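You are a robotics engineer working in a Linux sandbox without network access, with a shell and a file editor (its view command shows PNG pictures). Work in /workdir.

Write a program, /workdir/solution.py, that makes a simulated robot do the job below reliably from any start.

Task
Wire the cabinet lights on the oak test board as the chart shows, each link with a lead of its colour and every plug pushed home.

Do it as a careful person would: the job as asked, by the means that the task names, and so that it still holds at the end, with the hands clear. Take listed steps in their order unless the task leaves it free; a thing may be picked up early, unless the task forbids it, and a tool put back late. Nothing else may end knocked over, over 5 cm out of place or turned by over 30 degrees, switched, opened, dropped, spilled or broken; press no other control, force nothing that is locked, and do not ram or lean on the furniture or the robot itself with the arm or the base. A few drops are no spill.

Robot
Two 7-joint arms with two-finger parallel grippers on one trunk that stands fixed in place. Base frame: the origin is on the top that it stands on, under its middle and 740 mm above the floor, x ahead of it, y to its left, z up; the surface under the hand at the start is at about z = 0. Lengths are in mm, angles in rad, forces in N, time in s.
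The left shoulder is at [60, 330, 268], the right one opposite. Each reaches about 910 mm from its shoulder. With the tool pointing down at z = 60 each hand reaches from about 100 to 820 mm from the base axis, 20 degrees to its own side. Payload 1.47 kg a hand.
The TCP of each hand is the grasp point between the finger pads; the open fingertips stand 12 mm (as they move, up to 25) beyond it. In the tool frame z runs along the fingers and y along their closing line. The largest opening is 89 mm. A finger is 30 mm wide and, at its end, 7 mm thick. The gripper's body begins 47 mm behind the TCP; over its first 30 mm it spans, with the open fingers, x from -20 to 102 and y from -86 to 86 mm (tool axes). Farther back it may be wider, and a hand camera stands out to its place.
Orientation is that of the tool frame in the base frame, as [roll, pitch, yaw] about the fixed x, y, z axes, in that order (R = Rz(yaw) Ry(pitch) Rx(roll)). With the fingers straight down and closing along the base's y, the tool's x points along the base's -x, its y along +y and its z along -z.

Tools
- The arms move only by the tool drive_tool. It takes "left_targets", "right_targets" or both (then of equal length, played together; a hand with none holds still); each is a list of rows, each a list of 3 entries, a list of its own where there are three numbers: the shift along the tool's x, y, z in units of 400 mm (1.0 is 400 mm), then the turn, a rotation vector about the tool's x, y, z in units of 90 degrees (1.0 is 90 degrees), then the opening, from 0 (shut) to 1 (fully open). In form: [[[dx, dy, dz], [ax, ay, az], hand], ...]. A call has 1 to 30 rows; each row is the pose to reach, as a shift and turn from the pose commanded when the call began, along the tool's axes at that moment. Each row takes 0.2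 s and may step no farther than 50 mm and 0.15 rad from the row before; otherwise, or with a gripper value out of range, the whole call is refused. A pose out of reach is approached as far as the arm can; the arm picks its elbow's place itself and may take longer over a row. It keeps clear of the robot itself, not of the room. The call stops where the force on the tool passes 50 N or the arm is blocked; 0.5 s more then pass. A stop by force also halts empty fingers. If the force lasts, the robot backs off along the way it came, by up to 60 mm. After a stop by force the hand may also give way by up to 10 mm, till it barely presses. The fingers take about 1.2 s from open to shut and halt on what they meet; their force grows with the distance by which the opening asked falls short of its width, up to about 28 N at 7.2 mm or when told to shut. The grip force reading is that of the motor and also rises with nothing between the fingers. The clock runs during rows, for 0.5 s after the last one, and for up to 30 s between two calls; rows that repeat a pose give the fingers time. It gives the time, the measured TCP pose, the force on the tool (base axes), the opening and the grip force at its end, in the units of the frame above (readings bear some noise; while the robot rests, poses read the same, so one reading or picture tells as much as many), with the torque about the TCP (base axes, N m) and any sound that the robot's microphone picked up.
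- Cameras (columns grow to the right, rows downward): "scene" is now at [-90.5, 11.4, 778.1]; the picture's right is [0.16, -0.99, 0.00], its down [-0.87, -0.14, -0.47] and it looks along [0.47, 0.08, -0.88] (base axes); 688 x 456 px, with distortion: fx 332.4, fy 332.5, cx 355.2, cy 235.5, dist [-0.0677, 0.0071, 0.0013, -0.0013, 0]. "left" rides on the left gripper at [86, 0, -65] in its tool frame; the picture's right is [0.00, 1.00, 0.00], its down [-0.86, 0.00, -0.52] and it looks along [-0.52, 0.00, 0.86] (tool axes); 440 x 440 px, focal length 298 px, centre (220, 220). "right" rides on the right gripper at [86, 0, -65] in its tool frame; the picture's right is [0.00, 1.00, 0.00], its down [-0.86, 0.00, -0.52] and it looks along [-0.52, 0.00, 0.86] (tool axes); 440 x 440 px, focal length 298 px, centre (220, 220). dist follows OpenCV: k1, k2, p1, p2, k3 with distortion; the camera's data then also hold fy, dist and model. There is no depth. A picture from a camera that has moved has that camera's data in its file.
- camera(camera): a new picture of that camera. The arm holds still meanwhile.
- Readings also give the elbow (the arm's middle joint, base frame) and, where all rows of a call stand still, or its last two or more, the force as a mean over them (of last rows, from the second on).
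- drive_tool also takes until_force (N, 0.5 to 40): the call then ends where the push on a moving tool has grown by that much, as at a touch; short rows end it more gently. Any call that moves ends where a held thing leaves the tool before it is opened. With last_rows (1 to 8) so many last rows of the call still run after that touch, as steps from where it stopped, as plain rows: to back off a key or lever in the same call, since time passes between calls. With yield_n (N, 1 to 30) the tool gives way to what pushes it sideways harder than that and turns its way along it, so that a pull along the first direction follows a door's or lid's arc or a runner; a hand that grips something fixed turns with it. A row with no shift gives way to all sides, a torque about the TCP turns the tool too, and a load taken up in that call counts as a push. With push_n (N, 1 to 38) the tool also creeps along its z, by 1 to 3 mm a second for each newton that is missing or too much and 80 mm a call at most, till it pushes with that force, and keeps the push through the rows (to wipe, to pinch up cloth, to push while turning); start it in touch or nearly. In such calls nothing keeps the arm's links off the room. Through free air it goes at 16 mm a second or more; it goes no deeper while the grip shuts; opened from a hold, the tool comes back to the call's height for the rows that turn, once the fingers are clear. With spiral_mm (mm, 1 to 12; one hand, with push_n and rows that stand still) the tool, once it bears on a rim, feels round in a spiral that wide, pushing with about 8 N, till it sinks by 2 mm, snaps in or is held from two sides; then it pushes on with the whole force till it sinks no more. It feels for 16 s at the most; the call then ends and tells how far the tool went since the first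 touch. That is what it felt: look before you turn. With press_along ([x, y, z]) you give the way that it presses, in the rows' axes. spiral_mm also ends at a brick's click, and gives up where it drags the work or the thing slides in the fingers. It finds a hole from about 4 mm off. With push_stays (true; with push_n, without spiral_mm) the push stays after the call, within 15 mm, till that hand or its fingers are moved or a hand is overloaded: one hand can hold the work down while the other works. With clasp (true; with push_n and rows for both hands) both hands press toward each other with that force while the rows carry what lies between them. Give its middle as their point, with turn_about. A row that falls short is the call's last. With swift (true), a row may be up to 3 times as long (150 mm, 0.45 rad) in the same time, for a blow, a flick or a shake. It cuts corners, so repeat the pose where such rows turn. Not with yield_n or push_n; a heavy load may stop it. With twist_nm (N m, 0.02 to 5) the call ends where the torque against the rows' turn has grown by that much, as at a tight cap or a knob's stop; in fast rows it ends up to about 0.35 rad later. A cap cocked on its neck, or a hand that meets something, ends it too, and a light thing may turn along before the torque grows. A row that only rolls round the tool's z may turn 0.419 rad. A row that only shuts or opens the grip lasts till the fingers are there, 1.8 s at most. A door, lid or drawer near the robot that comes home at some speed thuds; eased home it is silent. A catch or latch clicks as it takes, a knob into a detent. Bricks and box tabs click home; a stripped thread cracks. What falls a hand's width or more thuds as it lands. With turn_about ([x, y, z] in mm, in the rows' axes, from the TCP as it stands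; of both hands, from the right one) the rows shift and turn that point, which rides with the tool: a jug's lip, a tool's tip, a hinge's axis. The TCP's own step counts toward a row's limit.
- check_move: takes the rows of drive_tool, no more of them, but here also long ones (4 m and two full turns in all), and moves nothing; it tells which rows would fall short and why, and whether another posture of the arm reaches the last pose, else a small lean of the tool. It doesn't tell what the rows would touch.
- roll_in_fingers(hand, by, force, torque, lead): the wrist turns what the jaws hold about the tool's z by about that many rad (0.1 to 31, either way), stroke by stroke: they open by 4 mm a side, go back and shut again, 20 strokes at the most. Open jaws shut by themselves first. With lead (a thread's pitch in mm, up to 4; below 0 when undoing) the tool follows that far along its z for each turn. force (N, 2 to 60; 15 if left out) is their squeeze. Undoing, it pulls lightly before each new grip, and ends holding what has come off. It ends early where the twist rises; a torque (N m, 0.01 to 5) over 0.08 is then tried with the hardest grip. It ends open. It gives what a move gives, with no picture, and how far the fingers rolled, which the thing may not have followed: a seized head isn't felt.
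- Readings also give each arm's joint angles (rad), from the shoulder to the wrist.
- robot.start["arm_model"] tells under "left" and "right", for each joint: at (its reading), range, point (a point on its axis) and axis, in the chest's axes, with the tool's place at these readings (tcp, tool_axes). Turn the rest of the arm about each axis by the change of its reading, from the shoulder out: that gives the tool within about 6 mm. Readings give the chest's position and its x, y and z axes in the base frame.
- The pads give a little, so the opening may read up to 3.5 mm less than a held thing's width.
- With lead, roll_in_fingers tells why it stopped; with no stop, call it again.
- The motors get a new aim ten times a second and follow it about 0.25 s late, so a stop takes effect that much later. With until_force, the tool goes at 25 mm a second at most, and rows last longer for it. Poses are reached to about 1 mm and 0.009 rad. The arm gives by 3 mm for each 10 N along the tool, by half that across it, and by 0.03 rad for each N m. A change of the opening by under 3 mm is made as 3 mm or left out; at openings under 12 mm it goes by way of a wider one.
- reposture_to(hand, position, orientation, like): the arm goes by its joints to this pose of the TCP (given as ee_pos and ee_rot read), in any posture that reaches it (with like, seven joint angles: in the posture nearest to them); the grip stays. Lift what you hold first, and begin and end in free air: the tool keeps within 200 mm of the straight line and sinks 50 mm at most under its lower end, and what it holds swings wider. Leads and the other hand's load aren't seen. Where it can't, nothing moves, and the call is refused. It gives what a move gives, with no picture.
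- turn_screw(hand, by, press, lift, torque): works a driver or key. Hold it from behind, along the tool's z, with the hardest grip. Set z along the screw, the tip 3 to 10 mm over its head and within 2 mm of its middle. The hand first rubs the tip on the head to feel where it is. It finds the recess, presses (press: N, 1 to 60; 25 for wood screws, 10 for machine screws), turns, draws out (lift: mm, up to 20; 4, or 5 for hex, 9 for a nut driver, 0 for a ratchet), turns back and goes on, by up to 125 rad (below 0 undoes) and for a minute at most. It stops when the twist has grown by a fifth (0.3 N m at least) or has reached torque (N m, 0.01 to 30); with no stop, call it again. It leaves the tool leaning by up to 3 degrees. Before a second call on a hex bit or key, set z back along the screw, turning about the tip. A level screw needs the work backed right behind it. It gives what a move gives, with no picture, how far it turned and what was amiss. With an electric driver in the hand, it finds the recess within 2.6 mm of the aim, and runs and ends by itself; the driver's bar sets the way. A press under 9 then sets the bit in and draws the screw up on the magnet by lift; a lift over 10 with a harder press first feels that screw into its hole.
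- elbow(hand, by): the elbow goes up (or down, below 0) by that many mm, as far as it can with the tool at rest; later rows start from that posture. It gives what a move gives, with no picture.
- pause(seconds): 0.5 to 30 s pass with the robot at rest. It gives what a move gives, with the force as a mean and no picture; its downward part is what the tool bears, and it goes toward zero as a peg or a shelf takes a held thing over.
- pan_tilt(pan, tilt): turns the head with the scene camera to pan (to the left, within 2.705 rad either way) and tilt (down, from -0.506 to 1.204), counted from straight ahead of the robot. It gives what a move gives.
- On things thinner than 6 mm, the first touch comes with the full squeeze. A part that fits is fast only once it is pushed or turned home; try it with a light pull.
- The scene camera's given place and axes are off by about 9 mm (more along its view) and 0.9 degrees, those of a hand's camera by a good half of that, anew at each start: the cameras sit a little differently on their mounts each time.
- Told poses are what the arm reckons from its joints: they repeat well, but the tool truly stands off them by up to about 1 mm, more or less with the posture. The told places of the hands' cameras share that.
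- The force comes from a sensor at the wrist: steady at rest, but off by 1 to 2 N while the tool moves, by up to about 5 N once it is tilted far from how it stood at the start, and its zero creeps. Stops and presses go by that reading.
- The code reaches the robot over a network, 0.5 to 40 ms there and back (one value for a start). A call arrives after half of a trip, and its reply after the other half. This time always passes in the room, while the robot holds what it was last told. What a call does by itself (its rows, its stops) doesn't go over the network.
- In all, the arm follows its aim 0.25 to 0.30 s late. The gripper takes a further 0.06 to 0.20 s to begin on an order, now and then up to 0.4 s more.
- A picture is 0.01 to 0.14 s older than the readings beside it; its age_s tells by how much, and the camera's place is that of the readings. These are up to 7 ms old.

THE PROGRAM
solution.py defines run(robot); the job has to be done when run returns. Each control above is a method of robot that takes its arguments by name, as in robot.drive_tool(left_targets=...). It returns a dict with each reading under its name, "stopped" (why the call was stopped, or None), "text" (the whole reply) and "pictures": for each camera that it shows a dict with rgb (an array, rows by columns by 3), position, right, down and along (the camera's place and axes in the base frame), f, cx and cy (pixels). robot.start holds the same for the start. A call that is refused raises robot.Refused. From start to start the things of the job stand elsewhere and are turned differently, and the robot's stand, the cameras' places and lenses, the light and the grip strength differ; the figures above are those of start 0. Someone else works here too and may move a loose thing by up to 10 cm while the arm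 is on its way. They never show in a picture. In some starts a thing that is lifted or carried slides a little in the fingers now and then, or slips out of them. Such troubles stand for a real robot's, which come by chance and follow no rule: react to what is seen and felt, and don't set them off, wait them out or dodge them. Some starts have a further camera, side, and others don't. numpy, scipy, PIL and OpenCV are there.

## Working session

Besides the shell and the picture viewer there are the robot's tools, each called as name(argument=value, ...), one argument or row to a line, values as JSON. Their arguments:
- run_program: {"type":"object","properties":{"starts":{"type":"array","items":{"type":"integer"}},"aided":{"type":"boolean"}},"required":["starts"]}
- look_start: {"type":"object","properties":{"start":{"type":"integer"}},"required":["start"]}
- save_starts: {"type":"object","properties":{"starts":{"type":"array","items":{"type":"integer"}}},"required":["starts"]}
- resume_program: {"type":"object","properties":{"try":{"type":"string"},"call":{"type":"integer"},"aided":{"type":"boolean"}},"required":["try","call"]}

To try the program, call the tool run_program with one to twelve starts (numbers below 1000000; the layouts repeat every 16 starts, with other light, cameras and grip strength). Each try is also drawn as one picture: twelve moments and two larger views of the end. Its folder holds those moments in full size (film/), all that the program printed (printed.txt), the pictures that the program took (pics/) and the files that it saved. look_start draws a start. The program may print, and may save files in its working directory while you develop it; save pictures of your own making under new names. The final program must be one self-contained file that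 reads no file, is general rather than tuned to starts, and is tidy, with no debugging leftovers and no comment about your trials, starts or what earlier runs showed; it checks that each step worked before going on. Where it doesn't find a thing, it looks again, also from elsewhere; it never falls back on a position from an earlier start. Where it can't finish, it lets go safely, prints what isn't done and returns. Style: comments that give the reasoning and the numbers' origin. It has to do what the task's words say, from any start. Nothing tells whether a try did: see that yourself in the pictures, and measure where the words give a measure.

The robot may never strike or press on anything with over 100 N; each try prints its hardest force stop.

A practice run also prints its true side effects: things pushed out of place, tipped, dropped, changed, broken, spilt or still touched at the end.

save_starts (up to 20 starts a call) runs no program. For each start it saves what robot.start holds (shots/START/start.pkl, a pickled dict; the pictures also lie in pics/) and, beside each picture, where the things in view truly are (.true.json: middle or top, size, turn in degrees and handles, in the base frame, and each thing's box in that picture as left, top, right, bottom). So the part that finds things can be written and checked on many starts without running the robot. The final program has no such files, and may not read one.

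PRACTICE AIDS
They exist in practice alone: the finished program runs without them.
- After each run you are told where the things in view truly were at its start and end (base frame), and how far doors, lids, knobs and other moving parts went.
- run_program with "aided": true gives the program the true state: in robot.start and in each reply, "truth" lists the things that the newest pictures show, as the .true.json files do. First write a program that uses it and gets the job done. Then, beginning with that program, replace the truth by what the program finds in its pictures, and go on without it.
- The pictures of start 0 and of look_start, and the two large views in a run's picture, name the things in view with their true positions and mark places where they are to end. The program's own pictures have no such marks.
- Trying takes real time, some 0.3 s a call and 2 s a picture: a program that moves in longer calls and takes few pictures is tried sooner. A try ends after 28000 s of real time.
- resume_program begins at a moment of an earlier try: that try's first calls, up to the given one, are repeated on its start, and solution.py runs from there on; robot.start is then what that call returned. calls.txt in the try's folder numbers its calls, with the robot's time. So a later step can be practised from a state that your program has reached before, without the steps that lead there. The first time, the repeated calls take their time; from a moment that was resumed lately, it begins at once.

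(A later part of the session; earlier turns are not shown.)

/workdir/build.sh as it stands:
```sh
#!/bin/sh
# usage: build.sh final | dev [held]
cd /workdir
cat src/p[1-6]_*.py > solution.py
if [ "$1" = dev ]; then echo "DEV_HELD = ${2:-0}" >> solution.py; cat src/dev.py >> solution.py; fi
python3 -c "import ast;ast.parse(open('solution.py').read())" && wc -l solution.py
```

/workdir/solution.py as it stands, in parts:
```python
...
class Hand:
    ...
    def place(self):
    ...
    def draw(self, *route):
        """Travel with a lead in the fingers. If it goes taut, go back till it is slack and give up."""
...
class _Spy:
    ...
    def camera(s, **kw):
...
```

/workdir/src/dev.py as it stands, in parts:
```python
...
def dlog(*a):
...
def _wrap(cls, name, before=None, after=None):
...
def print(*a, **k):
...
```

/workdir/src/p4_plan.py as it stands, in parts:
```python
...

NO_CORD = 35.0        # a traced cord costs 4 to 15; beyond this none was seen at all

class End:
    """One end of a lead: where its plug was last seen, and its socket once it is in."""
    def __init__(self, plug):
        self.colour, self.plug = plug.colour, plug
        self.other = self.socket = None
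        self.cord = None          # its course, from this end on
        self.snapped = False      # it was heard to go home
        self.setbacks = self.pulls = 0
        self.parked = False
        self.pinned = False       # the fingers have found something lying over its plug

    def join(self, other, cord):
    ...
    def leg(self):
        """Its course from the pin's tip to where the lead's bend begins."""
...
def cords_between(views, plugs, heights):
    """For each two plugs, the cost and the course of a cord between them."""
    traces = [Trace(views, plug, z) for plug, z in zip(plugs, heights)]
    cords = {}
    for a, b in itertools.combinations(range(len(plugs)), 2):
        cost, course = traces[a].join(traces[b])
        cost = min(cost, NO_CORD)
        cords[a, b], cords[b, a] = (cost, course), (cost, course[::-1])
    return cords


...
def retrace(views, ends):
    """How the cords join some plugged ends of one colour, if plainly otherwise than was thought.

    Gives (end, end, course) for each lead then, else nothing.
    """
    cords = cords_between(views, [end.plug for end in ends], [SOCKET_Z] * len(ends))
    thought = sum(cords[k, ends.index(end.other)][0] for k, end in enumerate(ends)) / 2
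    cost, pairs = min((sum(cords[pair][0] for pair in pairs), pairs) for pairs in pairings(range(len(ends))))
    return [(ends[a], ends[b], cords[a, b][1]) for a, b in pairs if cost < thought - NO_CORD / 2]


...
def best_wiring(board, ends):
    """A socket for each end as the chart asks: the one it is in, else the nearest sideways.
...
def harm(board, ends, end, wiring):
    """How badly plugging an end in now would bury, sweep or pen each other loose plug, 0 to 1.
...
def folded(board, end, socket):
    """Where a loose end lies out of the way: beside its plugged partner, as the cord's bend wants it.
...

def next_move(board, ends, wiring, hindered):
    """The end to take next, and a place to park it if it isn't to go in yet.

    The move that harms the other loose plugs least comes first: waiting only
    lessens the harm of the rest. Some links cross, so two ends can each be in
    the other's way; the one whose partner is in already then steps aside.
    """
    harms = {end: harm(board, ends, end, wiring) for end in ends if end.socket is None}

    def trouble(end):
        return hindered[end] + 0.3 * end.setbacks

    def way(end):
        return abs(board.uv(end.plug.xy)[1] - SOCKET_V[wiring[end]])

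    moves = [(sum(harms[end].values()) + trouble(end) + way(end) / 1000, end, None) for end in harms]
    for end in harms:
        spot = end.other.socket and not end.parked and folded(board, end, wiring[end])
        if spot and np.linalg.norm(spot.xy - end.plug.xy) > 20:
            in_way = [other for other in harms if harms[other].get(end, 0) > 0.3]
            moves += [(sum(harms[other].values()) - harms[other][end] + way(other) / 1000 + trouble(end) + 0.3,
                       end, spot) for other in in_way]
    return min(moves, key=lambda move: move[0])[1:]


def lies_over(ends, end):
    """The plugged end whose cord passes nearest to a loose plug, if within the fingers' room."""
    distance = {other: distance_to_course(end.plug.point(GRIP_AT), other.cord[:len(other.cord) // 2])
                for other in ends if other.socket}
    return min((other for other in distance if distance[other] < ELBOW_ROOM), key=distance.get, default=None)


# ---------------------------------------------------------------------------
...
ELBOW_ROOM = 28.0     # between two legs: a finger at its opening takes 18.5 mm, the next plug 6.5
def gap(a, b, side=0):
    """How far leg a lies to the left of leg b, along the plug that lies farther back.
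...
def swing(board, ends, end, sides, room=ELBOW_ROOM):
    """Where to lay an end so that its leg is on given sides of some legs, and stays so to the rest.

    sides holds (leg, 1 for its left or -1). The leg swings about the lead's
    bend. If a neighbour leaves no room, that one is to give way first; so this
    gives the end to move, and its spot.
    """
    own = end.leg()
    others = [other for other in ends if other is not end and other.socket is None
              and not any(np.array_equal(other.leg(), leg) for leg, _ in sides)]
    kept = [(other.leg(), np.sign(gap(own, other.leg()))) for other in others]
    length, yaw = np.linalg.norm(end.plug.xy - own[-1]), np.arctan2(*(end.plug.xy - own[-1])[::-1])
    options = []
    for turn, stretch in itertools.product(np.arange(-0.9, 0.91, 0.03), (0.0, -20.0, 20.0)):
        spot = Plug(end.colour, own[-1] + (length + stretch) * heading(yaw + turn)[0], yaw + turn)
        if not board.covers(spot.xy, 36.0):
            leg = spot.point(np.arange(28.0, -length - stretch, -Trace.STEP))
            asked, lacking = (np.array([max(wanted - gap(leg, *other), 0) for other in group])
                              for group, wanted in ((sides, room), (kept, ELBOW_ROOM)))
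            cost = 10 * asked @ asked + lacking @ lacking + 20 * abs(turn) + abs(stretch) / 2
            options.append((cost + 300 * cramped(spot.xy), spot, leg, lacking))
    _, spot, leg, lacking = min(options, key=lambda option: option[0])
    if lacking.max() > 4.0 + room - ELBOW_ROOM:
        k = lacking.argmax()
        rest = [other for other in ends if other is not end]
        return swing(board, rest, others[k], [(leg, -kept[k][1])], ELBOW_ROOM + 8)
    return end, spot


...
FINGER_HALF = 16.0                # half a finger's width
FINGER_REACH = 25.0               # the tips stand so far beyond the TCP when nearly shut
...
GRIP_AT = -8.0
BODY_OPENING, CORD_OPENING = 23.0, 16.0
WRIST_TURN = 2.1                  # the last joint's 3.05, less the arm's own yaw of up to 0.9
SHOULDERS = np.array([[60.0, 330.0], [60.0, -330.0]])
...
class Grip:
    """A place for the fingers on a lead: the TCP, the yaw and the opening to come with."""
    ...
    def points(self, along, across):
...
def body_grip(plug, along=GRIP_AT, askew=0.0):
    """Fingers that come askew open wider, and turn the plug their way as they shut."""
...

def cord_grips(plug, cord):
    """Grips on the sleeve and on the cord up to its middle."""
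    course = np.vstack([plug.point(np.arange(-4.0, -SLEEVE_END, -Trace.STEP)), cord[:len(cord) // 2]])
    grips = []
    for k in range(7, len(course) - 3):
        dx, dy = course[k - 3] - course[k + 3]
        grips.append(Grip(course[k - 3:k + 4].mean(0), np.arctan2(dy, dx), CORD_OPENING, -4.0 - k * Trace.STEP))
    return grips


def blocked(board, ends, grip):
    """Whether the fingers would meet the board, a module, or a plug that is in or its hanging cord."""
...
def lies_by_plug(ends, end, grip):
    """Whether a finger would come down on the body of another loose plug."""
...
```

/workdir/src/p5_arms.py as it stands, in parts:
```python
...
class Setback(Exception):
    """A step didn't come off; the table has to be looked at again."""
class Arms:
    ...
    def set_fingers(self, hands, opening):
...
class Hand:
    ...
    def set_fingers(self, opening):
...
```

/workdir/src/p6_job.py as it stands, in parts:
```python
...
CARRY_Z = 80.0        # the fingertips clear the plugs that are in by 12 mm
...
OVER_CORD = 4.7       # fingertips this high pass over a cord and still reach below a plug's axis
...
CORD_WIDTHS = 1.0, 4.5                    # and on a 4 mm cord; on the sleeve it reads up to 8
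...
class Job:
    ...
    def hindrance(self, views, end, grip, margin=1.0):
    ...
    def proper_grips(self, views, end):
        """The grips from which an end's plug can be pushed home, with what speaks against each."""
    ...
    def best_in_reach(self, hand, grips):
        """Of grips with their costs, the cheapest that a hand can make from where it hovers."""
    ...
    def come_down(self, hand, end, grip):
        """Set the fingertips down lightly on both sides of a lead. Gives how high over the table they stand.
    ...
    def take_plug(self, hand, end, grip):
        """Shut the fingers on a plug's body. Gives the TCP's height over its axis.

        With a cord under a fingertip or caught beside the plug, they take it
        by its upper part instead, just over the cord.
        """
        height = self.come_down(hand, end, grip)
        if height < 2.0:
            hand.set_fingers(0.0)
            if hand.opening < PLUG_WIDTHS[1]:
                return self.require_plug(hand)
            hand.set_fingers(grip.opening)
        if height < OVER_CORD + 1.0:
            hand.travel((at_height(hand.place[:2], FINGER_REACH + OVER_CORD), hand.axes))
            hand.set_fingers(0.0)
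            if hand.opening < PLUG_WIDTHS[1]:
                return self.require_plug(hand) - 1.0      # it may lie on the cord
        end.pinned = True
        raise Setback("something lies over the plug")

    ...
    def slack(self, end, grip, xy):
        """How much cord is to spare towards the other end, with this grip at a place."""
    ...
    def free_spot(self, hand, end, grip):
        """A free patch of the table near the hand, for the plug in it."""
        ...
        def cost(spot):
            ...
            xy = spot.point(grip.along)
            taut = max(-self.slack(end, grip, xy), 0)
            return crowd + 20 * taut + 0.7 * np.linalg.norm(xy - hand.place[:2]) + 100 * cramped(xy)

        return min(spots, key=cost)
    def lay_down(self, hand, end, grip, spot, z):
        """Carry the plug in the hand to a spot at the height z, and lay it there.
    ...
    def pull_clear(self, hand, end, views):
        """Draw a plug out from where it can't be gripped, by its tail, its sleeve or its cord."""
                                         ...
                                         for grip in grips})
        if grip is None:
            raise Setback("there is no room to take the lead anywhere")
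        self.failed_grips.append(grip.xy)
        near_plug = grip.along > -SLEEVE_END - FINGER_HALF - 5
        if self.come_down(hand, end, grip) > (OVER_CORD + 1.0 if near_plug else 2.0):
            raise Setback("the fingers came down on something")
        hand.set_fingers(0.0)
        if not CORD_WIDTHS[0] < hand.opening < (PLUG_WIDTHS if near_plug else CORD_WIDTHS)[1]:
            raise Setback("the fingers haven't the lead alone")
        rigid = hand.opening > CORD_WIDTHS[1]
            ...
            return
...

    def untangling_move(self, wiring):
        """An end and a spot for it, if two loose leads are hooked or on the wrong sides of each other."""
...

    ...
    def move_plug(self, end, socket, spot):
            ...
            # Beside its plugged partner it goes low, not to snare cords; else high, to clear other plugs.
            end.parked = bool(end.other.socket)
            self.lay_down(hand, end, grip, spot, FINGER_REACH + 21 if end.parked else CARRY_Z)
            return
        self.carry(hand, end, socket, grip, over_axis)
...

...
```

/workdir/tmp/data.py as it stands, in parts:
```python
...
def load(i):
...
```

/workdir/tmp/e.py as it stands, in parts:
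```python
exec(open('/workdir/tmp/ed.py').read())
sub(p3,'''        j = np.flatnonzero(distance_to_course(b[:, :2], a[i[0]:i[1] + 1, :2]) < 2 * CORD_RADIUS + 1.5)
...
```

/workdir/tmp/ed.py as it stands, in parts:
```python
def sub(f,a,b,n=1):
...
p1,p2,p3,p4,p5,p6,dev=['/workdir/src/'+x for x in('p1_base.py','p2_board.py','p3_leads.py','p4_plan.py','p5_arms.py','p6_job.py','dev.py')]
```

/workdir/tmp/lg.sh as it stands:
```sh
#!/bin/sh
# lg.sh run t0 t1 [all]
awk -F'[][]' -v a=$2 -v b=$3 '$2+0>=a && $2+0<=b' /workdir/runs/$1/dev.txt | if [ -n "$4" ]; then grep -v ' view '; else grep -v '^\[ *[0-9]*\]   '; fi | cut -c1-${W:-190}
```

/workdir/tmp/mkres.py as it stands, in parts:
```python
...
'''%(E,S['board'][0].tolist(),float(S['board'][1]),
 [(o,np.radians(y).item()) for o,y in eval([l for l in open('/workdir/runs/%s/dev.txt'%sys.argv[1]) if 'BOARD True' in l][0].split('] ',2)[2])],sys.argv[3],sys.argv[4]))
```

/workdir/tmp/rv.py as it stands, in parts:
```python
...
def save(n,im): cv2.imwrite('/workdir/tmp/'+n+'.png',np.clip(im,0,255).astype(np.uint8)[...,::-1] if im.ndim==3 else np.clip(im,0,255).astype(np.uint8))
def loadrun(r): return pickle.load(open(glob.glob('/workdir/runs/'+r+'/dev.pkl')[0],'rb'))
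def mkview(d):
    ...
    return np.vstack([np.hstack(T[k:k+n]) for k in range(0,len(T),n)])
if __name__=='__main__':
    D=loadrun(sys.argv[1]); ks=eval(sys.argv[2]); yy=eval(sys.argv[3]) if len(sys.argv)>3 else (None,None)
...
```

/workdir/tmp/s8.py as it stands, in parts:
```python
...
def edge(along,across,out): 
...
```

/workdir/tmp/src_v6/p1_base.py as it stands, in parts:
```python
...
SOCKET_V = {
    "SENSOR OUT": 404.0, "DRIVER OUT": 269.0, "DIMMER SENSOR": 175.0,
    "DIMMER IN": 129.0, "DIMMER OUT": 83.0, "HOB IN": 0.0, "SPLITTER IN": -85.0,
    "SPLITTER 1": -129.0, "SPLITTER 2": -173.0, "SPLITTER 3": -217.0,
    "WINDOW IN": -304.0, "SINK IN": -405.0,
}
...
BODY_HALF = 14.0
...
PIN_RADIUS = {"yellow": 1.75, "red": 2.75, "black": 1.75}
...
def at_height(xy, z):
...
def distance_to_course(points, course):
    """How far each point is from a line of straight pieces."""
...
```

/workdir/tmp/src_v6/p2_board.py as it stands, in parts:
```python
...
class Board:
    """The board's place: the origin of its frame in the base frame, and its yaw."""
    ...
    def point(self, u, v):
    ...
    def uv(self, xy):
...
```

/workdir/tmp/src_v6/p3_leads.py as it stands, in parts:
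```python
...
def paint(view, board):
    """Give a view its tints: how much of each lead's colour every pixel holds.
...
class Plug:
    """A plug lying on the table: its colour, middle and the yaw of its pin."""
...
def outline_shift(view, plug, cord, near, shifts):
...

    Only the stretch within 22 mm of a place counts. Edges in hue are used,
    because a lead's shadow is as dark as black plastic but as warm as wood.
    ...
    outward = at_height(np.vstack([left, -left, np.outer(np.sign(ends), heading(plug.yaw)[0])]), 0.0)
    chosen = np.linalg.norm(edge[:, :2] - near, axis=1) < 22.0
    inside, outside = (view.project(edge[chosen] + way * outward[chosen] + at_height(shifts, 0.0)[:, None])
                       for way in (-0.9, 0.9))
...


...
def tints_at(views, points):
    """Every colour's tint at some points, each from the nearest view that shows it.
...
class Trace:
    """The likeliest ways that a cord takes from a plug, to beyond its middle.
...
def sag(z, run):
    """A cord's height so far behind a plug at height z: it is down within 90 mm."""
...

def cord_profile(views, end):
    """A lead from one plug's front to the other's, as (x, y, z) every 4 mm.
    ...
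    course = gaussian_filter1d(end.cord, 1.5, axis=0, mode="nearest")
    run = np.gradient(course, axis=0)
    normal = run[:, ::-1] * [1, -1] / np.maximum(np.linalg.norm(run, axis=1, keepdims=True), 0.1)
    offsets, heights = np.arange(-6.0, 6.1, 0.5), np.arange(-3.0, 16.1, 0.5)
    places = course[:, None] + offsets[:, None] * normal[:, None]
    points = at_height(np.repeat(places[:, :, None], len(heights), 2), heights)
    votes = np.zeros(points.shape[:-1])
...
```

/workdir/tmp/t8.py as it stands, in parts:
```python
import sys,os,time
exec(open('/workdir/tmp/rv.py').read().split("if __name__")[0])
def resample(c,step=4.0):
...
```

```bash
cd /workdir; cp -r src tmp/src_v7; cat tmp/ed.py; cat > tmp/e_a.py <<'E'
exec(open('/workdir/tmp/ed.py').read())
sub(p3,'''def cord_profile(views, end):''','''def across_course(course):
    """Unit vectors square to a course, at each of its points."""
    run = np.gradient(gaussian_filter1d(course, 1.5, axis=0, mode="nearest"), axis=0)
    return run[:, ::-1] * [1, -1] / np.maximum(np.linalg.norm(run, axis=1, keepdims=True), 0.1)


def strain(views, colour, course, heights):
    """How hard it is to lay a springy rod on the cord seen along a course, from plugs at two heights.

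    A cord's bend changes gently; that gives 4 to 7. A course that turns off onto
    another cord where two cross has a kink there, which adds 2 or more.
    """
    offsets, stiffness = np.arange(-5.0, 5.1, 0.5), 300.0
    for _ in range(4):
        run = np.r_[0, np.cumsum(np.linalg.norm(np.diff(course, axis=0), axis=1))]
        even = np.linspace(0, run[-1], round(run[-1] / Trace.STEP) + 1)
        course = np.stack([np.interp(even, run, axis) for axis in course.T], 1)
        z, normal = np.maximum(sag(heights[0], even), sag(heights[1], even[::-1])), across_course(course)
        tint = tints_at(views, at_height(course[:, None] + offsets[:, None] * normal[:, None], z[:, None]))[colour]
        tint *= np.exp(-offsets ** 2 / 18)
        middle = course + normal * (tint @ offsets / (tint.sum(1) + 1e-3))[:, None]
        weight = np.clip(tint.sum(1, keepdims=True) / 4, 1e-3, 1)
        change_of_bend = np.diff(np.eye(len(course)), 3, axis=0)
        course = np.linalg.solve(np.diagflat(weight) + stiffness * change_of_bend.T @ change_of_bend, weight * middle)
    return ((weight * (course - middle) ** 2).sum() + stiffness * ((change_of_bend @ course) ** 2).sum()) / 10


def cord_profile(views, end):''')
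sub(p3,'''    run = np.gradient(course, axis=0)
    normal = run[:, ::-1] * [1, -1] / np.maximum(np.linalg.norm(run, axis=1, keepdims=True), 0.1)
    offsets, heights = np.arange(-6.0, 6.1, 0.5), np.arange(-3.0, 16.1, 0.5)
    places = course[:, None] + offsets[:, None] * normal[:, None]
''','''    offsets, heights = np.arange(-6.0, 6.1, 0.5), np.arange(-3.0, 16.1, 0.5)
    places = course[:, None] + offsets[:, None] * across_course(end.cord)[:, None]
''')
sub(p4,'NO_CORD = 35.0        # a traced cord costs 4 to 15; beyond this none was seen at all',
       'NO_CORD = 45.0        # a traced cord costs 8 to 22 with its strain; beyond this none was seen at all')
sub(p4,'''        cost = min(cost, NO_CORD)
''','''        if cost < NO_CORD:
            cost += strain(views, plugs[a].colour, course, (heights[a], heights[b]))
        cost = min(cost, NO_CORD)
''')
sub(p4,'''if cost < thought - NO_CORD / 2]''','''if cost < thought - 2.0]''')
sub(p4,'''    """How the cords join some plugged ends of one colour, if plainly otherwise than was thought.''','''    """How the cords join some plugged ends of one colour, if otherwise than was thought by a kink's worth.''')
sub(p4,'''        self.setbacks = self.pulls = 0
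        self.parked = False
''','''        self.setbacks = self.pulls = self.sidesteps = 0
''')
s=open(p4).read()
a=s.index('def next_move('); b=s.index('def lies_over(')
s=s[:a]+'''def next_move(board, ends, wiring, hindered):
    """The end to take next, and a place to park it if it isn't to go in yet.

    The move that harms the other loose plugs least comes first: waiting only
    lessens the harm of the rest. Some links cross, so two ends can each be in
    the other's way; the one whose partner is in already then steps aside. So
    does one that leaves the fingers no room beside its neighbour.
    """
    harms = {end: harm(board, ends, end, wiring) for end in ends if end.socket is None}

    def drawback(end):
        way = abs(board.uv(end.plug.xy)[1] - SOCKET_V[wiring[end]])
        return sum(harms[end].values()) + way / 1000 + 0.3 * end.setbacks

    moves = [(drawback(end) + hindered[end], end, None) for end in harms]
    for end, other in itertools.permutations(harms, 2):
        if end.sidesteps >= 2:
            continue
        cost = drawback(other) - harms[other][end] + hindered[end] + 0.3 * end.setbacks + 0.3
        if hindered[other] > 0.3 and distance_to_course(other.plug.point(GRIP_AT), end.leg()) < ELBOW_ROOM:
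            side = np.sign(gap(end.leg(), other.leg()))
            moves.append((cost, *swing(board, ends, end, [(other.leg(), side)], ELBOW_ROOM + 8)))
        elif harms[other][end] > 0.3 and end.other.socket:
            spot = folded(board, end, wiring[end])
            if np.linalg.norm(spot.xy - end.plug.xy) > 20:
                moves.append((cost, end, spot))
    _, end, spot = min(moves, key=lambda move: move[0])
    end.sidesteps += spot is not None
    return end, spot


'''+s[b:]
open(p4,'w').write(s)
sub(p6,'''            end.parked = bool(end.other.socket)
            self.lay_down(hand, end, grip, spot, FINGER_REACH + 21 if end.parked else CARRY_Z)
''','''            self.lay_down(hand, end, grip, spot, FINGER_REACH + 21 if end.other.socket else CARRY_Z)
''')
E
python3 tmp/e_a.py; ./build.sh dev
cat > tmp/t9.py <<'E'
# replays the planner on logged states and lists where it now differs from the log
import sys,os,re
exec(open('/workdir/tmp/rv.py').read().split("if __name__")[0])
for f in sorted(glob.glob('/workdir/src/p[5-6]_*.py')): exec(open(f).read())
def mkjob(D,k):
    S=D['states'][k]; j=Job.__new__(Job); j.board=Board(*S['board']); j.views=[paint(mkview(D['views'][q]),j.board) for q in S['views']]
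    j.ends=[End(Plug(e['colour'],e['xy'],e['yaw'],e['score'])) for e in S['ends']]; j.failed_grips=[]
    for e,d in zip(j.ends,S['ends']): e.socket=d['socket']; e.other=j.ends[d['other']]; e.cord=d['cord']
    return j
if __name__=='__main__':
  for r in sys.argv[1:]:
    D=loadrun(r); L=open('/workdir/runs/'+r+'/dev.txt').read(); parts=re.split(r'SURVEY \d+',L)[1:]; out=[]
    for k,p in enumerate(parts):
        m=re.search(r'MOVE (\w+) -> (.*) call',p)
        if not m or "UNWEAVE ('" in p: continue
        j=mkjob(D,k); w=best_wiring(j.board,j.ends)
        if k and 'lies over' in parts[k-1]:
            e=j.ends[int(re.search(r'MOVE \w(\d+)',parts[k-1]).group(1))]; e.pinned=True; e.setbacks=1
        h={e:min(min(j.proper_grips(j.views,e).values())/800+e.pinned,0.6) for e in j.ends if not e.socket}
        e,spot=next_move(j.board,j.ends,w,h); n='%s%d'%(e.colour[0],j.ends.index(e))
        if n!=m.group(1) or (spot is not None)!=(m.group(2)=='PARK'): out.append('%d: was %s>%s now %s>%s'%(k,m.group(1),m.group(2),n,spot and (spot.xy.round().tolist(),round(np.degrees(spot.yaw)))))
    print(r[4:],'; '.join(out),flush=True)
E
(python3 tmp/t9.py 036_start250 036_start209 036_start211 036_start213 036_start214 036_start215 036_start218 036_start219 036_start220 > tmp/o1.txt 2>&1 &  python3 tmp/t9.py 036_start223 036_start234 028_start192 028_start194 028_start196 028_start200 028_start205 026_start110 024_start105 028_start197 > tmp/o2.txt 2>&1; wait); cat tmp/o1.txt tmp/o2.txt
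```

```text
def sub(f,a,b,n=1):
    s=open(f).read(); assert s.count(a)>=1,(f,a); assert n==0 or s.count(a)==n,(f,a,s.count(a)); open(f,'w').write(s.replace(a,b))
p1,p2,p3,p4,p5,p6,dev=['/workdir/src/'+x for x in('p1_base.py','p2_board.py','p3_leads.py','p4_plan.py','p5_arms.py','p6_job.py','dev.py')]
1930 solution.py
Traceback (most recent call last):
  File "/workdir/tmp/t9.py", line 20, in <module>
    e,spot=next_move(j.board,j.ends,w,h); n='%s%d'%(e.colour[0],j.ends.index(e))
           ~~~~~~~~~^^^^^^^^^^^^^^^^^^^^
  File "<string>", line 197, in next_move
  File "<string>", line 287, in swing
ValueError: zero-size array to reduction operation maximum which has no identity
start223 
start234 
start192 
start194 
start196 
start200 
start205 4: was y1>SENSOR OUT now r4>None; 5: was b11>SINK IN now r4>None; 6: was r5>DRIVER OUT now r4>None; 7: was y0>DIMMER SENSOR now r4>None
start110 
start105 12: was r5>SPLITTER IN now b11>None; 13: was y0>PARK now b11>None; 15: was y0>DIMMER SENSOR now b11>None
start197 
```

```bash
cd /workdir; python3 - <<'E'
exec(open('/workdir/tmp/ed.py').read())
sub(p4,'if lacking.max() > 4.0','if lacking.max(initial=0.0) > 4.0')
E
(python3 tmp/t9.py 036_start250 036_start209 036_start211  > tmp/o1.txt 2>&1 &  python3 tmp/t9.py 036_start213 036_start214 036_start215 036_start218 036_start219 036_start220 > tmp/o2.txt 2>&1; wait); cat tmp/o1.txt tmp/o2.txt; cat tmp/mkres.py; grep -c . runs/036_start250/calls.txt; grep -h PRESSED runs/036_start21[134]/dev.txt | head -40
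```

```text
start250 19: was b9>SPLITTER 2 now b9>([444.0, -376.0], 25); 20: was b11>SPLITTER 3 now b9>([445.0, -375.0], 25); 25: was b11>PARK now b9>([434.0, -333.0], 28); 26: was b11>PARK now b9>([432.0, -330.0], 31); 29: was b11>PARK now b9>([355.0, -346.0], 68); 30: was b9>SPLITTER 2 now b9>([349.0, -349.0], 70)
start209 
start211 
start213 
start214 
start215 
start218 
start219 
start220 
# mkres.py RUN state [pulls]: dev build that starts from a logged state
import sys,pickle,subprocess,numpy as np
subprocess.run(['/workdir/build.sh','dev'])
S=pickle.load(open('/workdir/runs/%s/dev.pkl'%sys.argv[1],'rb'))['states'][int(sys.argv[2])]
E=[dict(colour=e['colour'],xy=e['xy'].tolist(),yaw=float(e['yaw']),socket=e['socket'],other=e['other'],cord=np.round(e['cord'],1).tolist()) for e in S['ends']]
open('/workdir/solution.py','a').write('''
_E=%r
_lb=Job.locate_board
def _lb2(j):
    b=Board(%r,%r); j.board=b
    for h in j.hands: h.board=Board(*%s[h.name=='right'])
    j.ends=[End(Plug(e['colour'],e['xy'],e['yaw'])) for e in _E]
    for k,(end,e) in enumerate(zip(j.ends,_E)):
        end.socket=e['socket']; end.snapped=bool(e['socket']); end.pulls=%s
        if e['other']>k: end.join(j.ends[e['other']],np.array(e['cord']))
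    j.untangling_moves=[0]*99
Job.locate_board=_lb2
Job.press_all=lambda j: j.unpressed.clear()
MOST_STEPS=%s
'''%(E,S['board'][0].tolist(),float(S['board'][1]),
 [(o,np.radians(y).item()) for o,y in eval([l for l in open('/workdir/runs/%s/dev.txt'%sys.argv[1]) if 'BOARD True' in l][0].split('] ',2)[2])],sys.argv[3],sys.argv[4]))
782
[  537] PRESSED SENSOR OUT left u -47.8 opening 5.9 
[  552] PRESSED DRIVER OUT left u -47.9 opening 5.9 
[  568] PRESSED DIMMER SENSOR left u -47.4 opening 5.9 
[  582] PRESSED DIMMER IN left u -47.9 opening 5.9 
[  598] PRESSED DIMMER OUT right u -47.9 opening 5.9 
[  613] PRESSED HOB IN right u -47.6 opening 5.9 
[  629] PRESSED SPLITTER IN right u -47.4 opening 5.9 
[  644] PRESSED SPLITTER 1 right u -48.3 opening 5.6 
[  658] PRESSED SPLITTER 2 right u -47.9 opening 5.9 
[  673] PRESSED SPLITTER 3 right u -47.5 opening 5.9 
[  687] PRESSED WINDOW IN right u -47.6 opening 5.9 
[  702] PRESSED SINK IN right u -47.7 opening 5.9 
[  659] PRESSED SENSOR OUT left u -47.7 opening 6.1 
[  674] PRESSED DRIVER OUT left u -47.6 opening 6.5 
[  689] PRESSED DIMMER SENSOR left u -47.7 opening 6.1 
[  704] PRESSED DIMMER IN left u -47.7 opening 6.5 
[  719] PRESSED DIMMER OUT left u -47.9 opening 6.5 
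[  734] PRESSED HOB IN left u -47.6 opening 6.5 
[  750] PRESSED SPLITTER IN right u -47.2 opening 6.5 
[  765] PRESSED SPLITTER 1 right u -47.6 opening 6.1 
[  780] PRESSED SPLITTER 2 right u -47.7 opening 6.1 
[  795] PRESSED SPLITTER 3 right u -47.7 opening 6.1 
[  810] PRESSED WINDOW IN right u -48.4 opening 5.8 
[  824] PRESSED SINK IN right u -47.4 opening 6.1 
[  490] PRESSED SENSOR OUT left u -47.1 opening 5.9 
[  505] PRESSED DRIVER OUT left u -46.8 opening 6.5 
[  520] PRESSED DIMMER SENSOR left u -47.9 opening 5.9 
[  535] PRESSED DIMMER IN left u -47.2 opening 5.9 
[  550] PRESSED DIMMER OUT left u -47.6 opening 5.9 
[  566] PRESSED HOB IN right u -48.0 opening 5.7 
[  582] PRESSED SPLITTER IN right u -48.1 opening 5.7 
[  597] PRESSED SPLITTER 1 right u -47.4 opening 5.9 
[  612] PRESSED SPLITTER 2 right u -47.8 opening 5.9 
[  626] PRESSED SPLITTER 3 right u -48.2 opening 5.9 
[  642] PRESSED WINDOW IN right u -47.8 opening 5.9 
[  657] PRESSED SINK IN right u -47.9 opening 5.9 
```

```bash
cd /workdir; python3 - <<'E'
import sys; sys.argv=['x']
exec(open('/workdir/tmp/t9.py').read())
D=loadrun('036_start250'); j=mkjob(D,16); w=best_wiring(j.board,j.ends)
e=j.ends[11]; e.pinned=True; e.setbacks=1
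h={e:min(min(j.proper_grips(j.views,e).values())/800+e.pinned,0.6) for e in j.ends if not e.socket}
e,spot=next_move(j.board,j.ends,w,h); print(j.ends.index(e),e.plug.xy,spot.xy,np.degrees(spot.yaw),h.values())
j=mkjob(D,15); w=best_wiring(j.board,j.ends)
h={e:min(min(j.proper_grips(j.views,e).values())/800+e.pinned,0.6) for e in j.ends if not e.socket}; print(h.values())
E
grep -n -B3 -A3 'SURVEY 37' runs/036_start250/dev.txt | cut -c1-160; python3 tmp/mkres.py 036_start250 16 0 14; cat >> solution.py <<'E'
_E0=Job.step
def _st(j):
    if not getattr(j,'_once',0):
        j._once=1; j.ends[11].pinned=True; j.ends[11].setbacks=1
    return _E0(j)
Job.step=_st
E
```

```text
9 [ 408.3 -202.1] [ 437.37890383 -425.3639646 ] -0.26761681968402534 dict_values([np.float64(0.005625), np.float64(0.0), np.float64(0.050625), 0.6])
dict_values([np.float64(0.0), np.float64(0.0), 0.6, 0.185])
936-[ 1146]   #693 8  l [331.7, 149.8, 339.6] F[0.2, 0.3, -0.1] op88.8 r [330.6, -299.9, 339.9] F[0.2, -0.7, 0.3] op88.8 el [346, -397]  
937-[ 1148]   view 190 left [0.2, -0.7, 0.3, 2.3, 0.1, 1.3, 0.5]
938-[ 1148]   view 191 right [0.3, -0.9, -0.1, 2.5, -0.1, 1.4, 0.3]
939:[ 1148] SURVEY 37 
940-[ 1148]   #696 9  l [440.6, 339.0, 79.7] F[0.1, 0.3, 0.0] op22.7 r [330.9, -299.7, 339.9] F[0.2, -0.8, 0.4] op88.8 el [331, -397]  
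941-[ 1155]   #697 7 {'until_force': 4.0} l [440.7, 338.8, 39.3] F[0.4, 0.2, 0.2] op22.7 el [331]  
942-[ 1157]   #698 1  l [440.7, 338.9, 39.3] F[0.5, 0.1, 0.2] op5.9 el [331]  
1930 solution.py
```

resume_program(
  try="036_start250",
  call=359,
)

```text
start 250: the program ran to its end; ended at 987 s after 238 calls; force stops 0; side effects: none; picture: runs/037_start250/film.png
truly, at the start (base frame, mm): yellow lead middle [332.0, 289.0, 3.0]; yellow plug middle [445.0, 240.0, 7.0], turned -128.0 degrees; yellow plug middle [409.0, 192.0, 7.0], turned -128.0 degrees; red lead middle [315.0, 81.0, 3.0]; red plug middle [427.0, 128.0, 7.0], turned -82.0 degrees; red plug middle [436.0, 69.0, 7.0], turned -82.0 degrees; red lead middle [345.0, -81.0, 3.0]; red plug middle [439.0, -4.0, 7.0], turned -65.0 degrees; red plug middle [465.0, -58.0, 7.0], turned -65.0 degrees; black lead middle [309.0, -181.0, 3.0]; black plug middle [417.0, -121.0, 7.0], turned -75.0 degrees; black plug middle [432.0, -179.0, 7.0], turned -75.0 degrees; black lead middle [334.0, -311.0, 4.0]; black plug middle [428.0, -232.0, 6.0], turned -64.0 degrees; black plug middle [455.0, -285.0, 6.0], turned -61.0 degrees; black lead middle [311.0, -332.0, 6.0]
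truly, at the end (base frame, mm): yellow lead middle [373.0, 226.0, 19.0]; yellow plug middle [478.0, 340.0, 36.0], turned -90.0 degrees; yellow plug middle [478.0, 111.0, 36.0], turned -90.0 degrees; red lead middle [363.0, 133.0, 18.0]; red plug middle [476.0, 205.0, 36.0], turned -90.0 degrees; red plug middle [476.0, 65.0, 36.0], turned -90.0 degrees; red lead middle [365.0, -65.0, 18.0]; red plug middle [476.0, 19.0, 36.0], turned -90.0 degrees; red plug middle [476.0, -149.0, 36.0], turned -90.0 degrees; black lead middle [362.0, -128.0, 18.0]; black plug middle [478.0, -65.0, 36.0], turned -90.0 degrees; black plug middle [478.0, -193.0, 36.0], turned -91.0 degrees; black lead middle [346.0, -341.0, 25.0]; black plug middle [341.0, -179.0, 6.0], turned 4.0 degrees; black plug middle [477.0, -368.0, 36.0], turned -90.0 degrees; black lead middle [341.0, -370.0, 12.0]
Setback: SPLITTER 2: the fingers came down on something.
Setback: SPLITTER 2: the fingers have no plug between them.
Setback: SPLITTER 3: the lead couldn't be taken there.
Setback: SPLITTER 2: the fingers came down on something.
solution.py:493: RuntimeWarning: Mean of empty slice.
  * (sample(view.free, inside) > 0.99) * (sample(view.free, outside) > 0.99)).mean(1)
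  ret = um.true_divide(
Not done. Sockets still empty: SPLITTER 2, SPLITTER 3.
plugged 10 surveys 14 t 987 real 1578
```

```bash
cd /workdir; W=150 tmp/lg.sh 037_start250 0 2000 | grep -v -e REPOST -e CAL; python3 tmp/rv.py 037_start250 'range(2,14)' '(-100,-600)' nodraw
```

```text
[  554] SURVEY 0 r2(441,-27,0|1.27) b7(439,-109,0|1.32) b9(411,-202,56|1.18) b11(418,-236,44|1.19)
[  554] MOVE b9 -> PARK call 17
[  559] CLOSE [407.1, -201.5] 56.3 1.03 hindrance 45.0
[  564] DOWN right [401.4, -207.3] 56.3 along -8.0 open 23 height 1.9
[  566] TOOK over 20.3 opening 12.3
[  583] LAID [437.4, -425.4]
[  585] SURVEY 1 r2(441,-27,0|1.28) b7(439,-109,0|1.32) b9(453,-344,23|1.10) b11(442,-324,48|1.16)
[  585] MOVE b7 -> SPLITTER 1 call 31
[  591] CLOSE [439.5, -109.5] 0.6 1.20 hindrance 0.0
[  595] DOWN right [431.5, -110.1] 0.6 along -8.0 open 23 height -0.6
[  597] TOOK over 17.8 opening 12.9
[  616] PLUGGED SPLITTER 1 right
[  618] SURVEY 2 r2(442,-27,0|1.27) b9(453,-345,22|1.13) b11(442,-324,45|1.15)
[  618] MOVE r2 -> SPLITTER IN call 46
[  623] CLOSE [443.0, -27.2] 1.4 1.18 hindrance 0.0
[  628] DOWN right [435.0, -27.4] 1.4 along -8.0 open 23 height -0.8
[  629] TOOK over 17.8 opening 12.9
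[  655] PLUGGED SPLITTER IN right
[  658] SURVEY 3 b9(453,-345,23|1.11) b11(442,-325,47|1.11)
[  658] MOVE b9 -> PARK call 71
[  662] CLOSE [449.7, -347.1] 17.9 0.96 hindrance 999
[  662] PULL CLEAR
[  667] DOWN right [287.3, -449.4] 53.7 along -196.0 open 16 height 3.2
[  667] PRINT Setback: SPLITTER 2: the fingers came down on something.
[  681] SURVEY 4 b9(453,-345,23|1.11) b11(442,-324,47|1.15)
[  681] MOVE b11 -> SPLITTER 3 call 84
[  686] CLOSE [437.8, -325.1] 46.4 1.05 hindrance 999
[  686] PULL CLEAR
[  693] DOWN right [309.4, -464.7] 114.5 along -200.0 open 16 height 0.0
[  694] PULL [75.0, 28.0]
[  711] SURVEY 5 b9(352,-453,-14|0.81) b11(469,-274,95|0.90)
[  711] MOVE b9 -> SPLITTER 2 call 102
[  718] CLOSE [352.4, -454.3] -7.8 0.63 hindrance 352.0
[  722] DOWN right [344.4, -453.7] -7.8 along -8.0 open 23 height -0.1
[  724] PRINT Setback: SPLITTER 2: the fingers have no plug between them.
[  737] SURVEY 6 b9(460,-305,23|0.89) b11(455,-288,45|0.96)
[  737] MOVE b11 -> SPLITTER 3 call 116
[  742] CLOSE [452.0, -288.6] 45.0 0.90 hindrance 999
[  742] PULL CLEAR
[  749] DOWN right [310.8, -425.7] 102.8 along -204.0 open 16 height -0.1
[  760] PRINT Setback: SPLITTER 3: the lead couldn't be taken there.
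[  780] SURVEY 7 b9(448,-291,27|0.90) b11(440,-275,52|1.01)
[  780] MOVE b9 -> SPLITTER 2 call 133
[  785] CLOSE [443.2, -293.4] 27.7 0.91 hindrance 999
[  785] PULL CLEAR
[  789] DOWN right [413.2, -310.8] 33.4 along -40.0 open 16 height 8.9
[  789] PRINT Setback: SPLITTER 2: the fingers came down on something.
[  801] SURVEY 8 b9(447,-289,29|0.87) b11(439,-273,51|1.01)
[  801] MOVE b11 -> SPLITTER 3 call 145
[  805] CLOSE [436.0, -274.1] 50.8 0.97 hindrance 999
[  805] PULL CLEAR
[  811] DOWN right [400.8, -313.3] 46.0 along -56.0 open 16 height -0.5
[  812] PULL [-90.7, -28.3]
[  824] SURVEY 9 b9(353,-309,44|0.87) b11(341,-294,69|0.96)
[  824] MOVE b11 -> SPLITTER 3 call 158
[  828] CLOSE [337.5, -294.9] 73.0 0.91 hindrance 999
[  828] PULL CLEAR
[  834] DOWN right [287.0, -470.7] 132.5 along -196.0 open 16 height -0.1
[  843] PRINT Setback: SPLITTER 3: the lead couldn't be taken there.
[  862] SURVEY 10 b9(344,-300,59|0.80) b11(328,-288,84|0.97)
[  862] MOVE b11 -> SPLITTER 3 call 177
[  867] CLOSE [325.4, -290.8] 87.1 0.97 hindrance 999
[  867] PULL CLEAR
[  873] DOWN right [292.9, -475.7] 127.6 along -196.0 open 16 height -0.3
[  874] PULL [91.7, 60.8]
[  889] SURVEY 11 b9(385,-283,58|0.85) b11(370,-271,85|1.05)
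[  889] MOVE b11 -> SPLITTER 3 call 193
[  895] CLOSE [367.3, -273.1] 90.0 0.97 hindrance 999
[  895] PULL CLEAR
[  902] DOWN right [306.6, -447.5] 99.4 along -192.0 open 16 height -0.2
[  913] PRINT Setback: SPLITTER 3: the lead couldn't be taken there.
[  936] SURVEY 12 b9(369,-294,67|0.88) b11(355,-307,-70|0.83)
[  936] MOVE b11 -> SPLITTER 3 call 213
[  941] CLOSE [352.2, -306.3] -72.7 0.82 hindrance 999
[  941] PULL CLEAR
[  948] DOWN right [339.7, -249.9] -89.7 along -60.0 open 16 height -0.2
[  949] PULL [-0.5, 110.0]
[  965] SURVEY 13 b9(355,-174,-177|0.89) b11(353,-202,-70|0.84)
[  965] MOVE b9 -> SPLITTER 2 call 228
[  970] CLOSE [353.2, -178.5] 172.8 0.90 hindrance 999
[  970] PULL CLEAR
[  975] DOWN right [441.3, -287.2] 25.7 along -216.0 open 16 height -0.5
[  976] PRINT Setback: SPLITTER 2: the fingers haven't the lead alone.
[  987] PRINT Not done. Sockets still empty: SPLITTER 2, SPLITTER 3.
```

View /workdir/tmp/a.png

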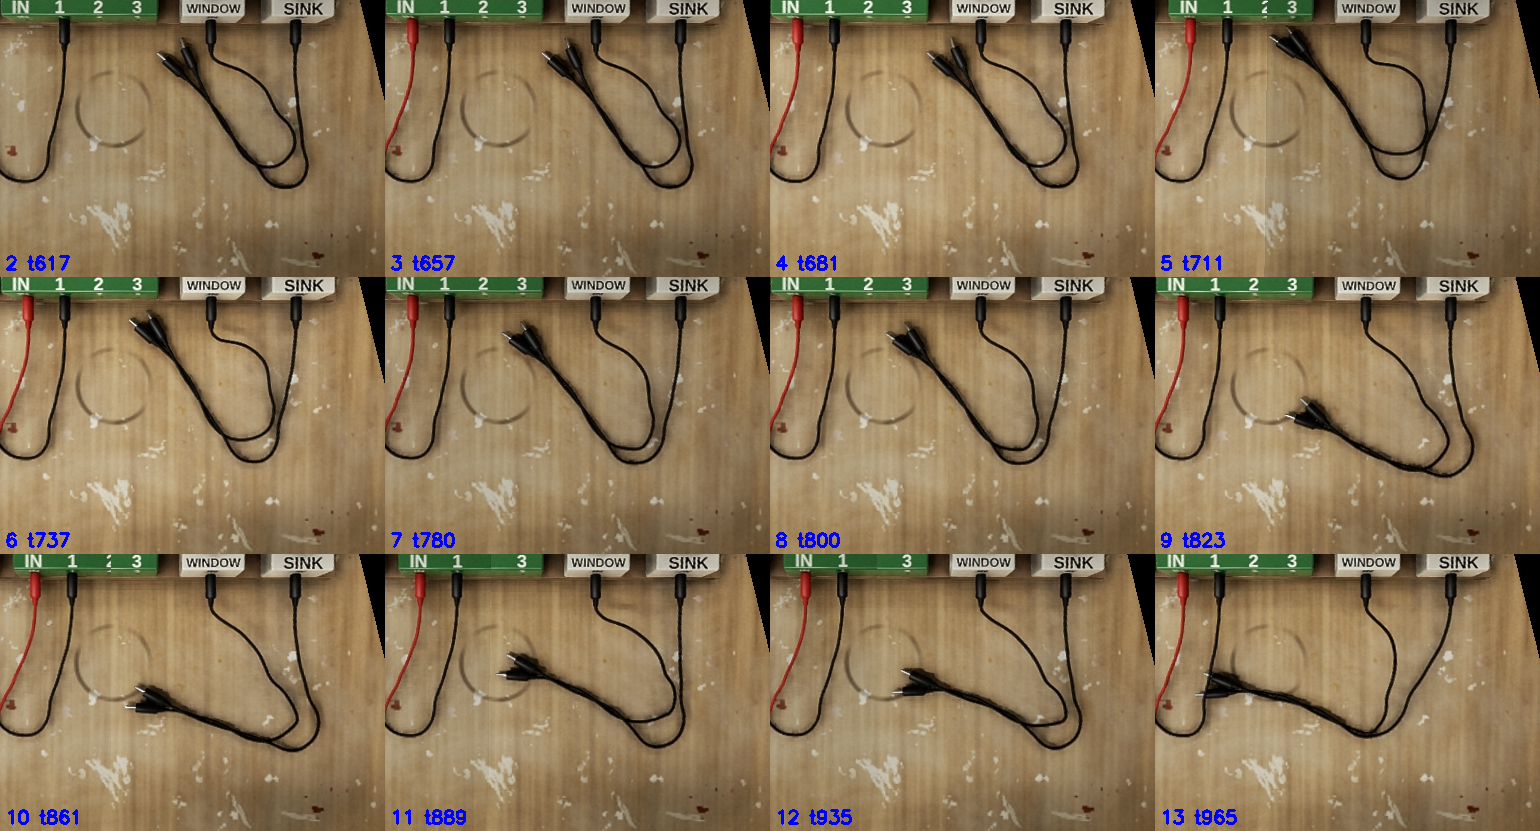

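```bash
cd /workdir; cat > tmp/e_b.py <<'E'
exec(open('/workdir/tmp/ed.py').read())
s=open(p4).read()
a=s.index('def next_move('); b=s.index('def lies_over(')
s=s[:a]+'''def next_move(board, ends, wiring, hindered):
    """The end to take next, and a place to park it if it isn't to go in yet.

    The move that harms the other loose plugs least comes first: waiting only
    lessens the harm of the rest. Some links cross, so two ends can each be in
    the other's way; the one whose partner is in already then steps aside. So
    does one that leaves the fingers no room beside its neighbour.
    """
    harms = {end: harm(board, ends, end, wiring) for end in ends if end.socket is None}

    def drawback(end):
        return sum(harms[end].values()) + abs(board.uv(end.plug.xy)[1] - SOCKET_V[wiring[end]]) / 1000

    def trouble(end):
        return hindered[end] + 0.3 * end.setbacks

    moves = [(drawback(end) + trouble(end), end, None) for end in harms]
    for end, other in itertools.permutations(harms, 2):
        if hindered[other] > 0.3 > hindered[end] and crowds(end, other):
            moved, spot = swing(board, ends, end, [(other.leg(), np.sign(gap(end.leg(), other.leg())))], ELBOW_ROOM + 8)
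        elif harms[other][end] > 0.3 and end.other.socket:
            moved, spot = end, folded(board, end, wiring[end])
        else:
            continue
        way = np.linalg.norm(spot.xy - moved.plug.xy)
        if way > 10 and moved.sidesteps < 2:
            moves.append((drawback(other) - harms[other][end] + trouble(moved) + 0.2 + way / 600, moved, spot))
    _, end, spot = min(moves, key=lambda move: move[0])
    end.sidesteps += spot is not None
    return end, spot


def crowds(end, other):
    """Whether an end's leg passes within the fingers' room of another's plug."""
    return distance_to_course(other.plug.point(GRIP_AT), end.leg()) < ELBOW_ROOM


'''+s[b:]
open(p4,'w').write(s)
sub(p4,'''def cord_grips(plug, cord):''','''def pin_grip(plug):
    return Grip(plug.point(PIN_AT), plug.yaw, CORD_OPENING, PIN_AT)


def cord_grips(plug, cord):''')
sub(p4,'''BODY_OPENING, CORD_OPENING = 23.0, 16.0
''','''PIN_AT = BODY_HALF + FINGER_HALF + 1.0        # and so far ahead, the fingers have the pin alone
BODY_OPENING, CORD_OPENING = 23.0, 16.0
''')
sub(p6,'''            taut = max(-self.slack(end, grip, xy), 0)
''','''            taut = max(-self.slack(end, grip, xy), 0)
            crowd += 2000 * blocked(self.board, self.ends, Grip(xy, yaw, grip.opening, 0))
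''')
sub(p6,'''    def untangling_move(self, wiring):''','''    def lift_off(self, hand, end, grip):
        """Part two plugs whose cords are twisted together: lifted high by its pin, one sheds the other."""
        self.failed_grips.append(grip.xy)
        if self.come_down(hand, end, grip) > OVER_CORD:
            raise Setback("the fingers came down on something")
        hand.set_fingers(0.0)
        if not CORD_WIDTHS[0] < hand.opening < 2 * PIN_RADIUS[end.colour] + 1.5:
            raise Setback("the fingers haven't the pin alone")
        self.lay_down(hand, end, grip, self.free_spot(hand, end, grip), 250.0)

    def untangling_move(self, wiring):''')
sub(p6,'''        if grip is None:
            self.pull_clear(hand, end, views)
            return
''','''        if grip is None:
            grip = pin_grip(end.plug)
            if (lies_by_plug(self.ends, end, body_grip(end.plug)) and self.hindrance(views, end, grip) < 300
                    and self.best_in_reach(hand, {grip: 0})):
                self.lift_off(hand, end, grip)
            else:
                self.pull_clear(hand, end, views)
            return
''')
sub(p3,'''    chosen = np.linalg.norm(edge[:, :2] - near, axis=1) < 22.0
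''','''    distance = np.linalg.norm(edge[:, :2] - near, axis=1)
    chosen = distance < distance.min() + 18.0
''')
sub(p3,'''    Only the stretch within 22 mm of a place counts.''','''    Only the stretch by a place counts, 20 mm each way.''')
E
python3 tmp/e_b.py; cat >> src/dev.py <<'E'
_wrap(Job, 'lift_off', before=lambda j, *a, **k: dlog('LIFT OFF'))
E
python3 - <<'E'
import sys; sys.argv=['x']
exec(open('/workdir/tmp/t9.py').read())
D=loadrun('037_start250')
for k in range(1,14):
    j=mkjob(D,k)
    print(k,[(lies_by_plug(j.ends,e,body_grip(e.plug)),j.hindrance(j.views,e,pin_grip(e.plug))) for e in j.ends[9:12:2]])
D=loadrun('036_start250')
for k in (15,16):
  j=mkjob(D,k); w=best_wiring(j.board,j.ends)
  if k==16: e=j.ends[11]; e.pinned=True; e.setbacks=1
  h={e:min(min(j.proper_grips(j.views,e).values())/800+e.pinned,0.6) for e in j.ends if not e.socket}
  e,spot=next_move(j.board,j.ends,w,h); print(j.ends.index(e),e.plug.xy,spot and (spot.xy,np.degrees(spot.yaw)),h.values())
E
```

```text
1 [(True, inf), (True, inf)]
2 [(True, inf), (True, inf)]
3 [(True, inf), (True, inf)]
4 [(True, inf), (True, inf)]
5 [(False, inf), (False, inf)]
6 [(True, inf), (True, inf)]
7 [(True, inf), (True, inf)]
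8 [(True, inf), (True, inf)]
9 [(True, np.float64(0.0)), (True, np.float64(0.0))]
10 [(True, np.float64(0.0)), (True, np.float64(0.0))]
11 [(True, np.float64(0.0)), (True, np.float64(0.0))]
12 [(True, np.float64(0.0)), (True, 96.0)]
13 [(True, 288.0), (True, np.float64(103.5))]
11 [ 415.5 -237.2] None dict_values([np.float64(0.0), np.float64(0.0), 0.6, 0.185])
9 [ 408.3 -202.1] (array([ 391.03778402, -191.00349915]), np.float64(60.70401890482246)) dict_values([np.float64(0.005625), np.float64(0.0), np.float64(0.050625), 0.6])
```

```bash
cd /workdir; cat > tmp/mkres.py <<'E'
# mkres.py maxsteps RUN:state ...: dev build that starts from the logged state nearest in time
import sys,pickle,subprocess,numpy as np,re
subprocess.run(['/workdir/build.sh','dev'])
ALL=[]
for a in sys.argv[2:]:
    run,k=a.split(':')[:2]; k=int(k)
    S=pickle.load(open('/workdir/runs/%s/dev.pkl'%run,'rb'))['states'][k]
    E=[dict(colour=e['colour'],xy=e['xy'].tolist(),yaw=float(e['yaw']),socket=e['socket'],other=e['other'],cord=np.round(e['cord'],1).tolist()) for e in S['ends']]
    import glob
    for f in sorted(glob.glob('/workdir/runs/*_'+run.split('_')[1]+'/dev.txt'),reverse=True):
        L=[l for l in open(f) if 'BOARD True' in l]
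        if L: break
    HB=[(o,np.radians(y).item()) for o,y in eval(L[0].split('] ',2)[2])]
    ALL.append(dict(t=float(S['t']),E=E,B=(S['board'][0].tolist(),float(S['board'][1])),HB=HB,pin=[int(x) for x in a.split(':')[2:]]))
    print(a,S['t'],re.findall(r'SURVEY %d .*?(?:MOVE[^\n]*call \d+|#\d+)'%k,open('/workdir/runs/%s/dev.txt'%run).read(),re.S)[0][-40:])
open('/workdir/solution.py','a').write('''
_ALL=%r
def _lb2(j):
    A=min(_ALL,key=lambda A:abs(A['t']-j.arms.robot.start['t']))
    j.board=Board(*A['B'])
    for h in j.hands: h.board=Board(*A['HB'][h.name=='right'])
    j.ends=[End(Plug(e['colour'],e['xy'],e['yaw'])) for e in A['E']]
    for k,(end,e) in enumerate(zip(j.ends,A['E'])):
        end.socket=e['socket']; end.snapped=bool(e['socket'])
        if e['other']>k: end.join(j.ends[e['other']],np.array(e['cord']))
    for k in A['pin']: j.ends[k].pinned=True; j.ends[k].setbacks=1
    j.untangling_moves=[0]*99
Job.locate_board=_lb2
Job.press_all=lambda j: j.unpressed.clear()
MOST_STEPS=%s
'''%(ALL,sys.argv[1]))
E
python3 tmp/mkres.py 6 037_start250:10; cat >> solution.py <<'E'
_ld=Job.lay_down
def _ld2(j,hand,end,grip,spot,z):
    if z>200:
        j.arms.robot.camera(camera='scene')
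        hand.draw((at_height(hand.place[:2], 130), hand.axes)); j.arms.robot.camera(camera='scene')
        hand.draw((at_height(hand.place[:2], z), hand.axes)); j.arms.robot.camera(camera='scene')
    _ld(j,hand,end,grip,spot,z)
Job.lay_down=_ld2
E
tail -3 runs/037_start250/calls.txt; sed -n '534,539p' runs/037_start250/calls.txt | cut -c1-150
```

```text
1959 solution.py
037_start250:10 861.7 
[  862] MOVE b11 -> SPLITTER 3 call 177
595 977.4 s drive_tool
596 981.5 s drive_tool
597 986.6 s drive_tool
534 861.7 s drive_tool
535 861.7 s camera
536 861.7 s camera
537 867.3 s drive_tool
538 867.3 s camera
539 867.5 s check_move
```

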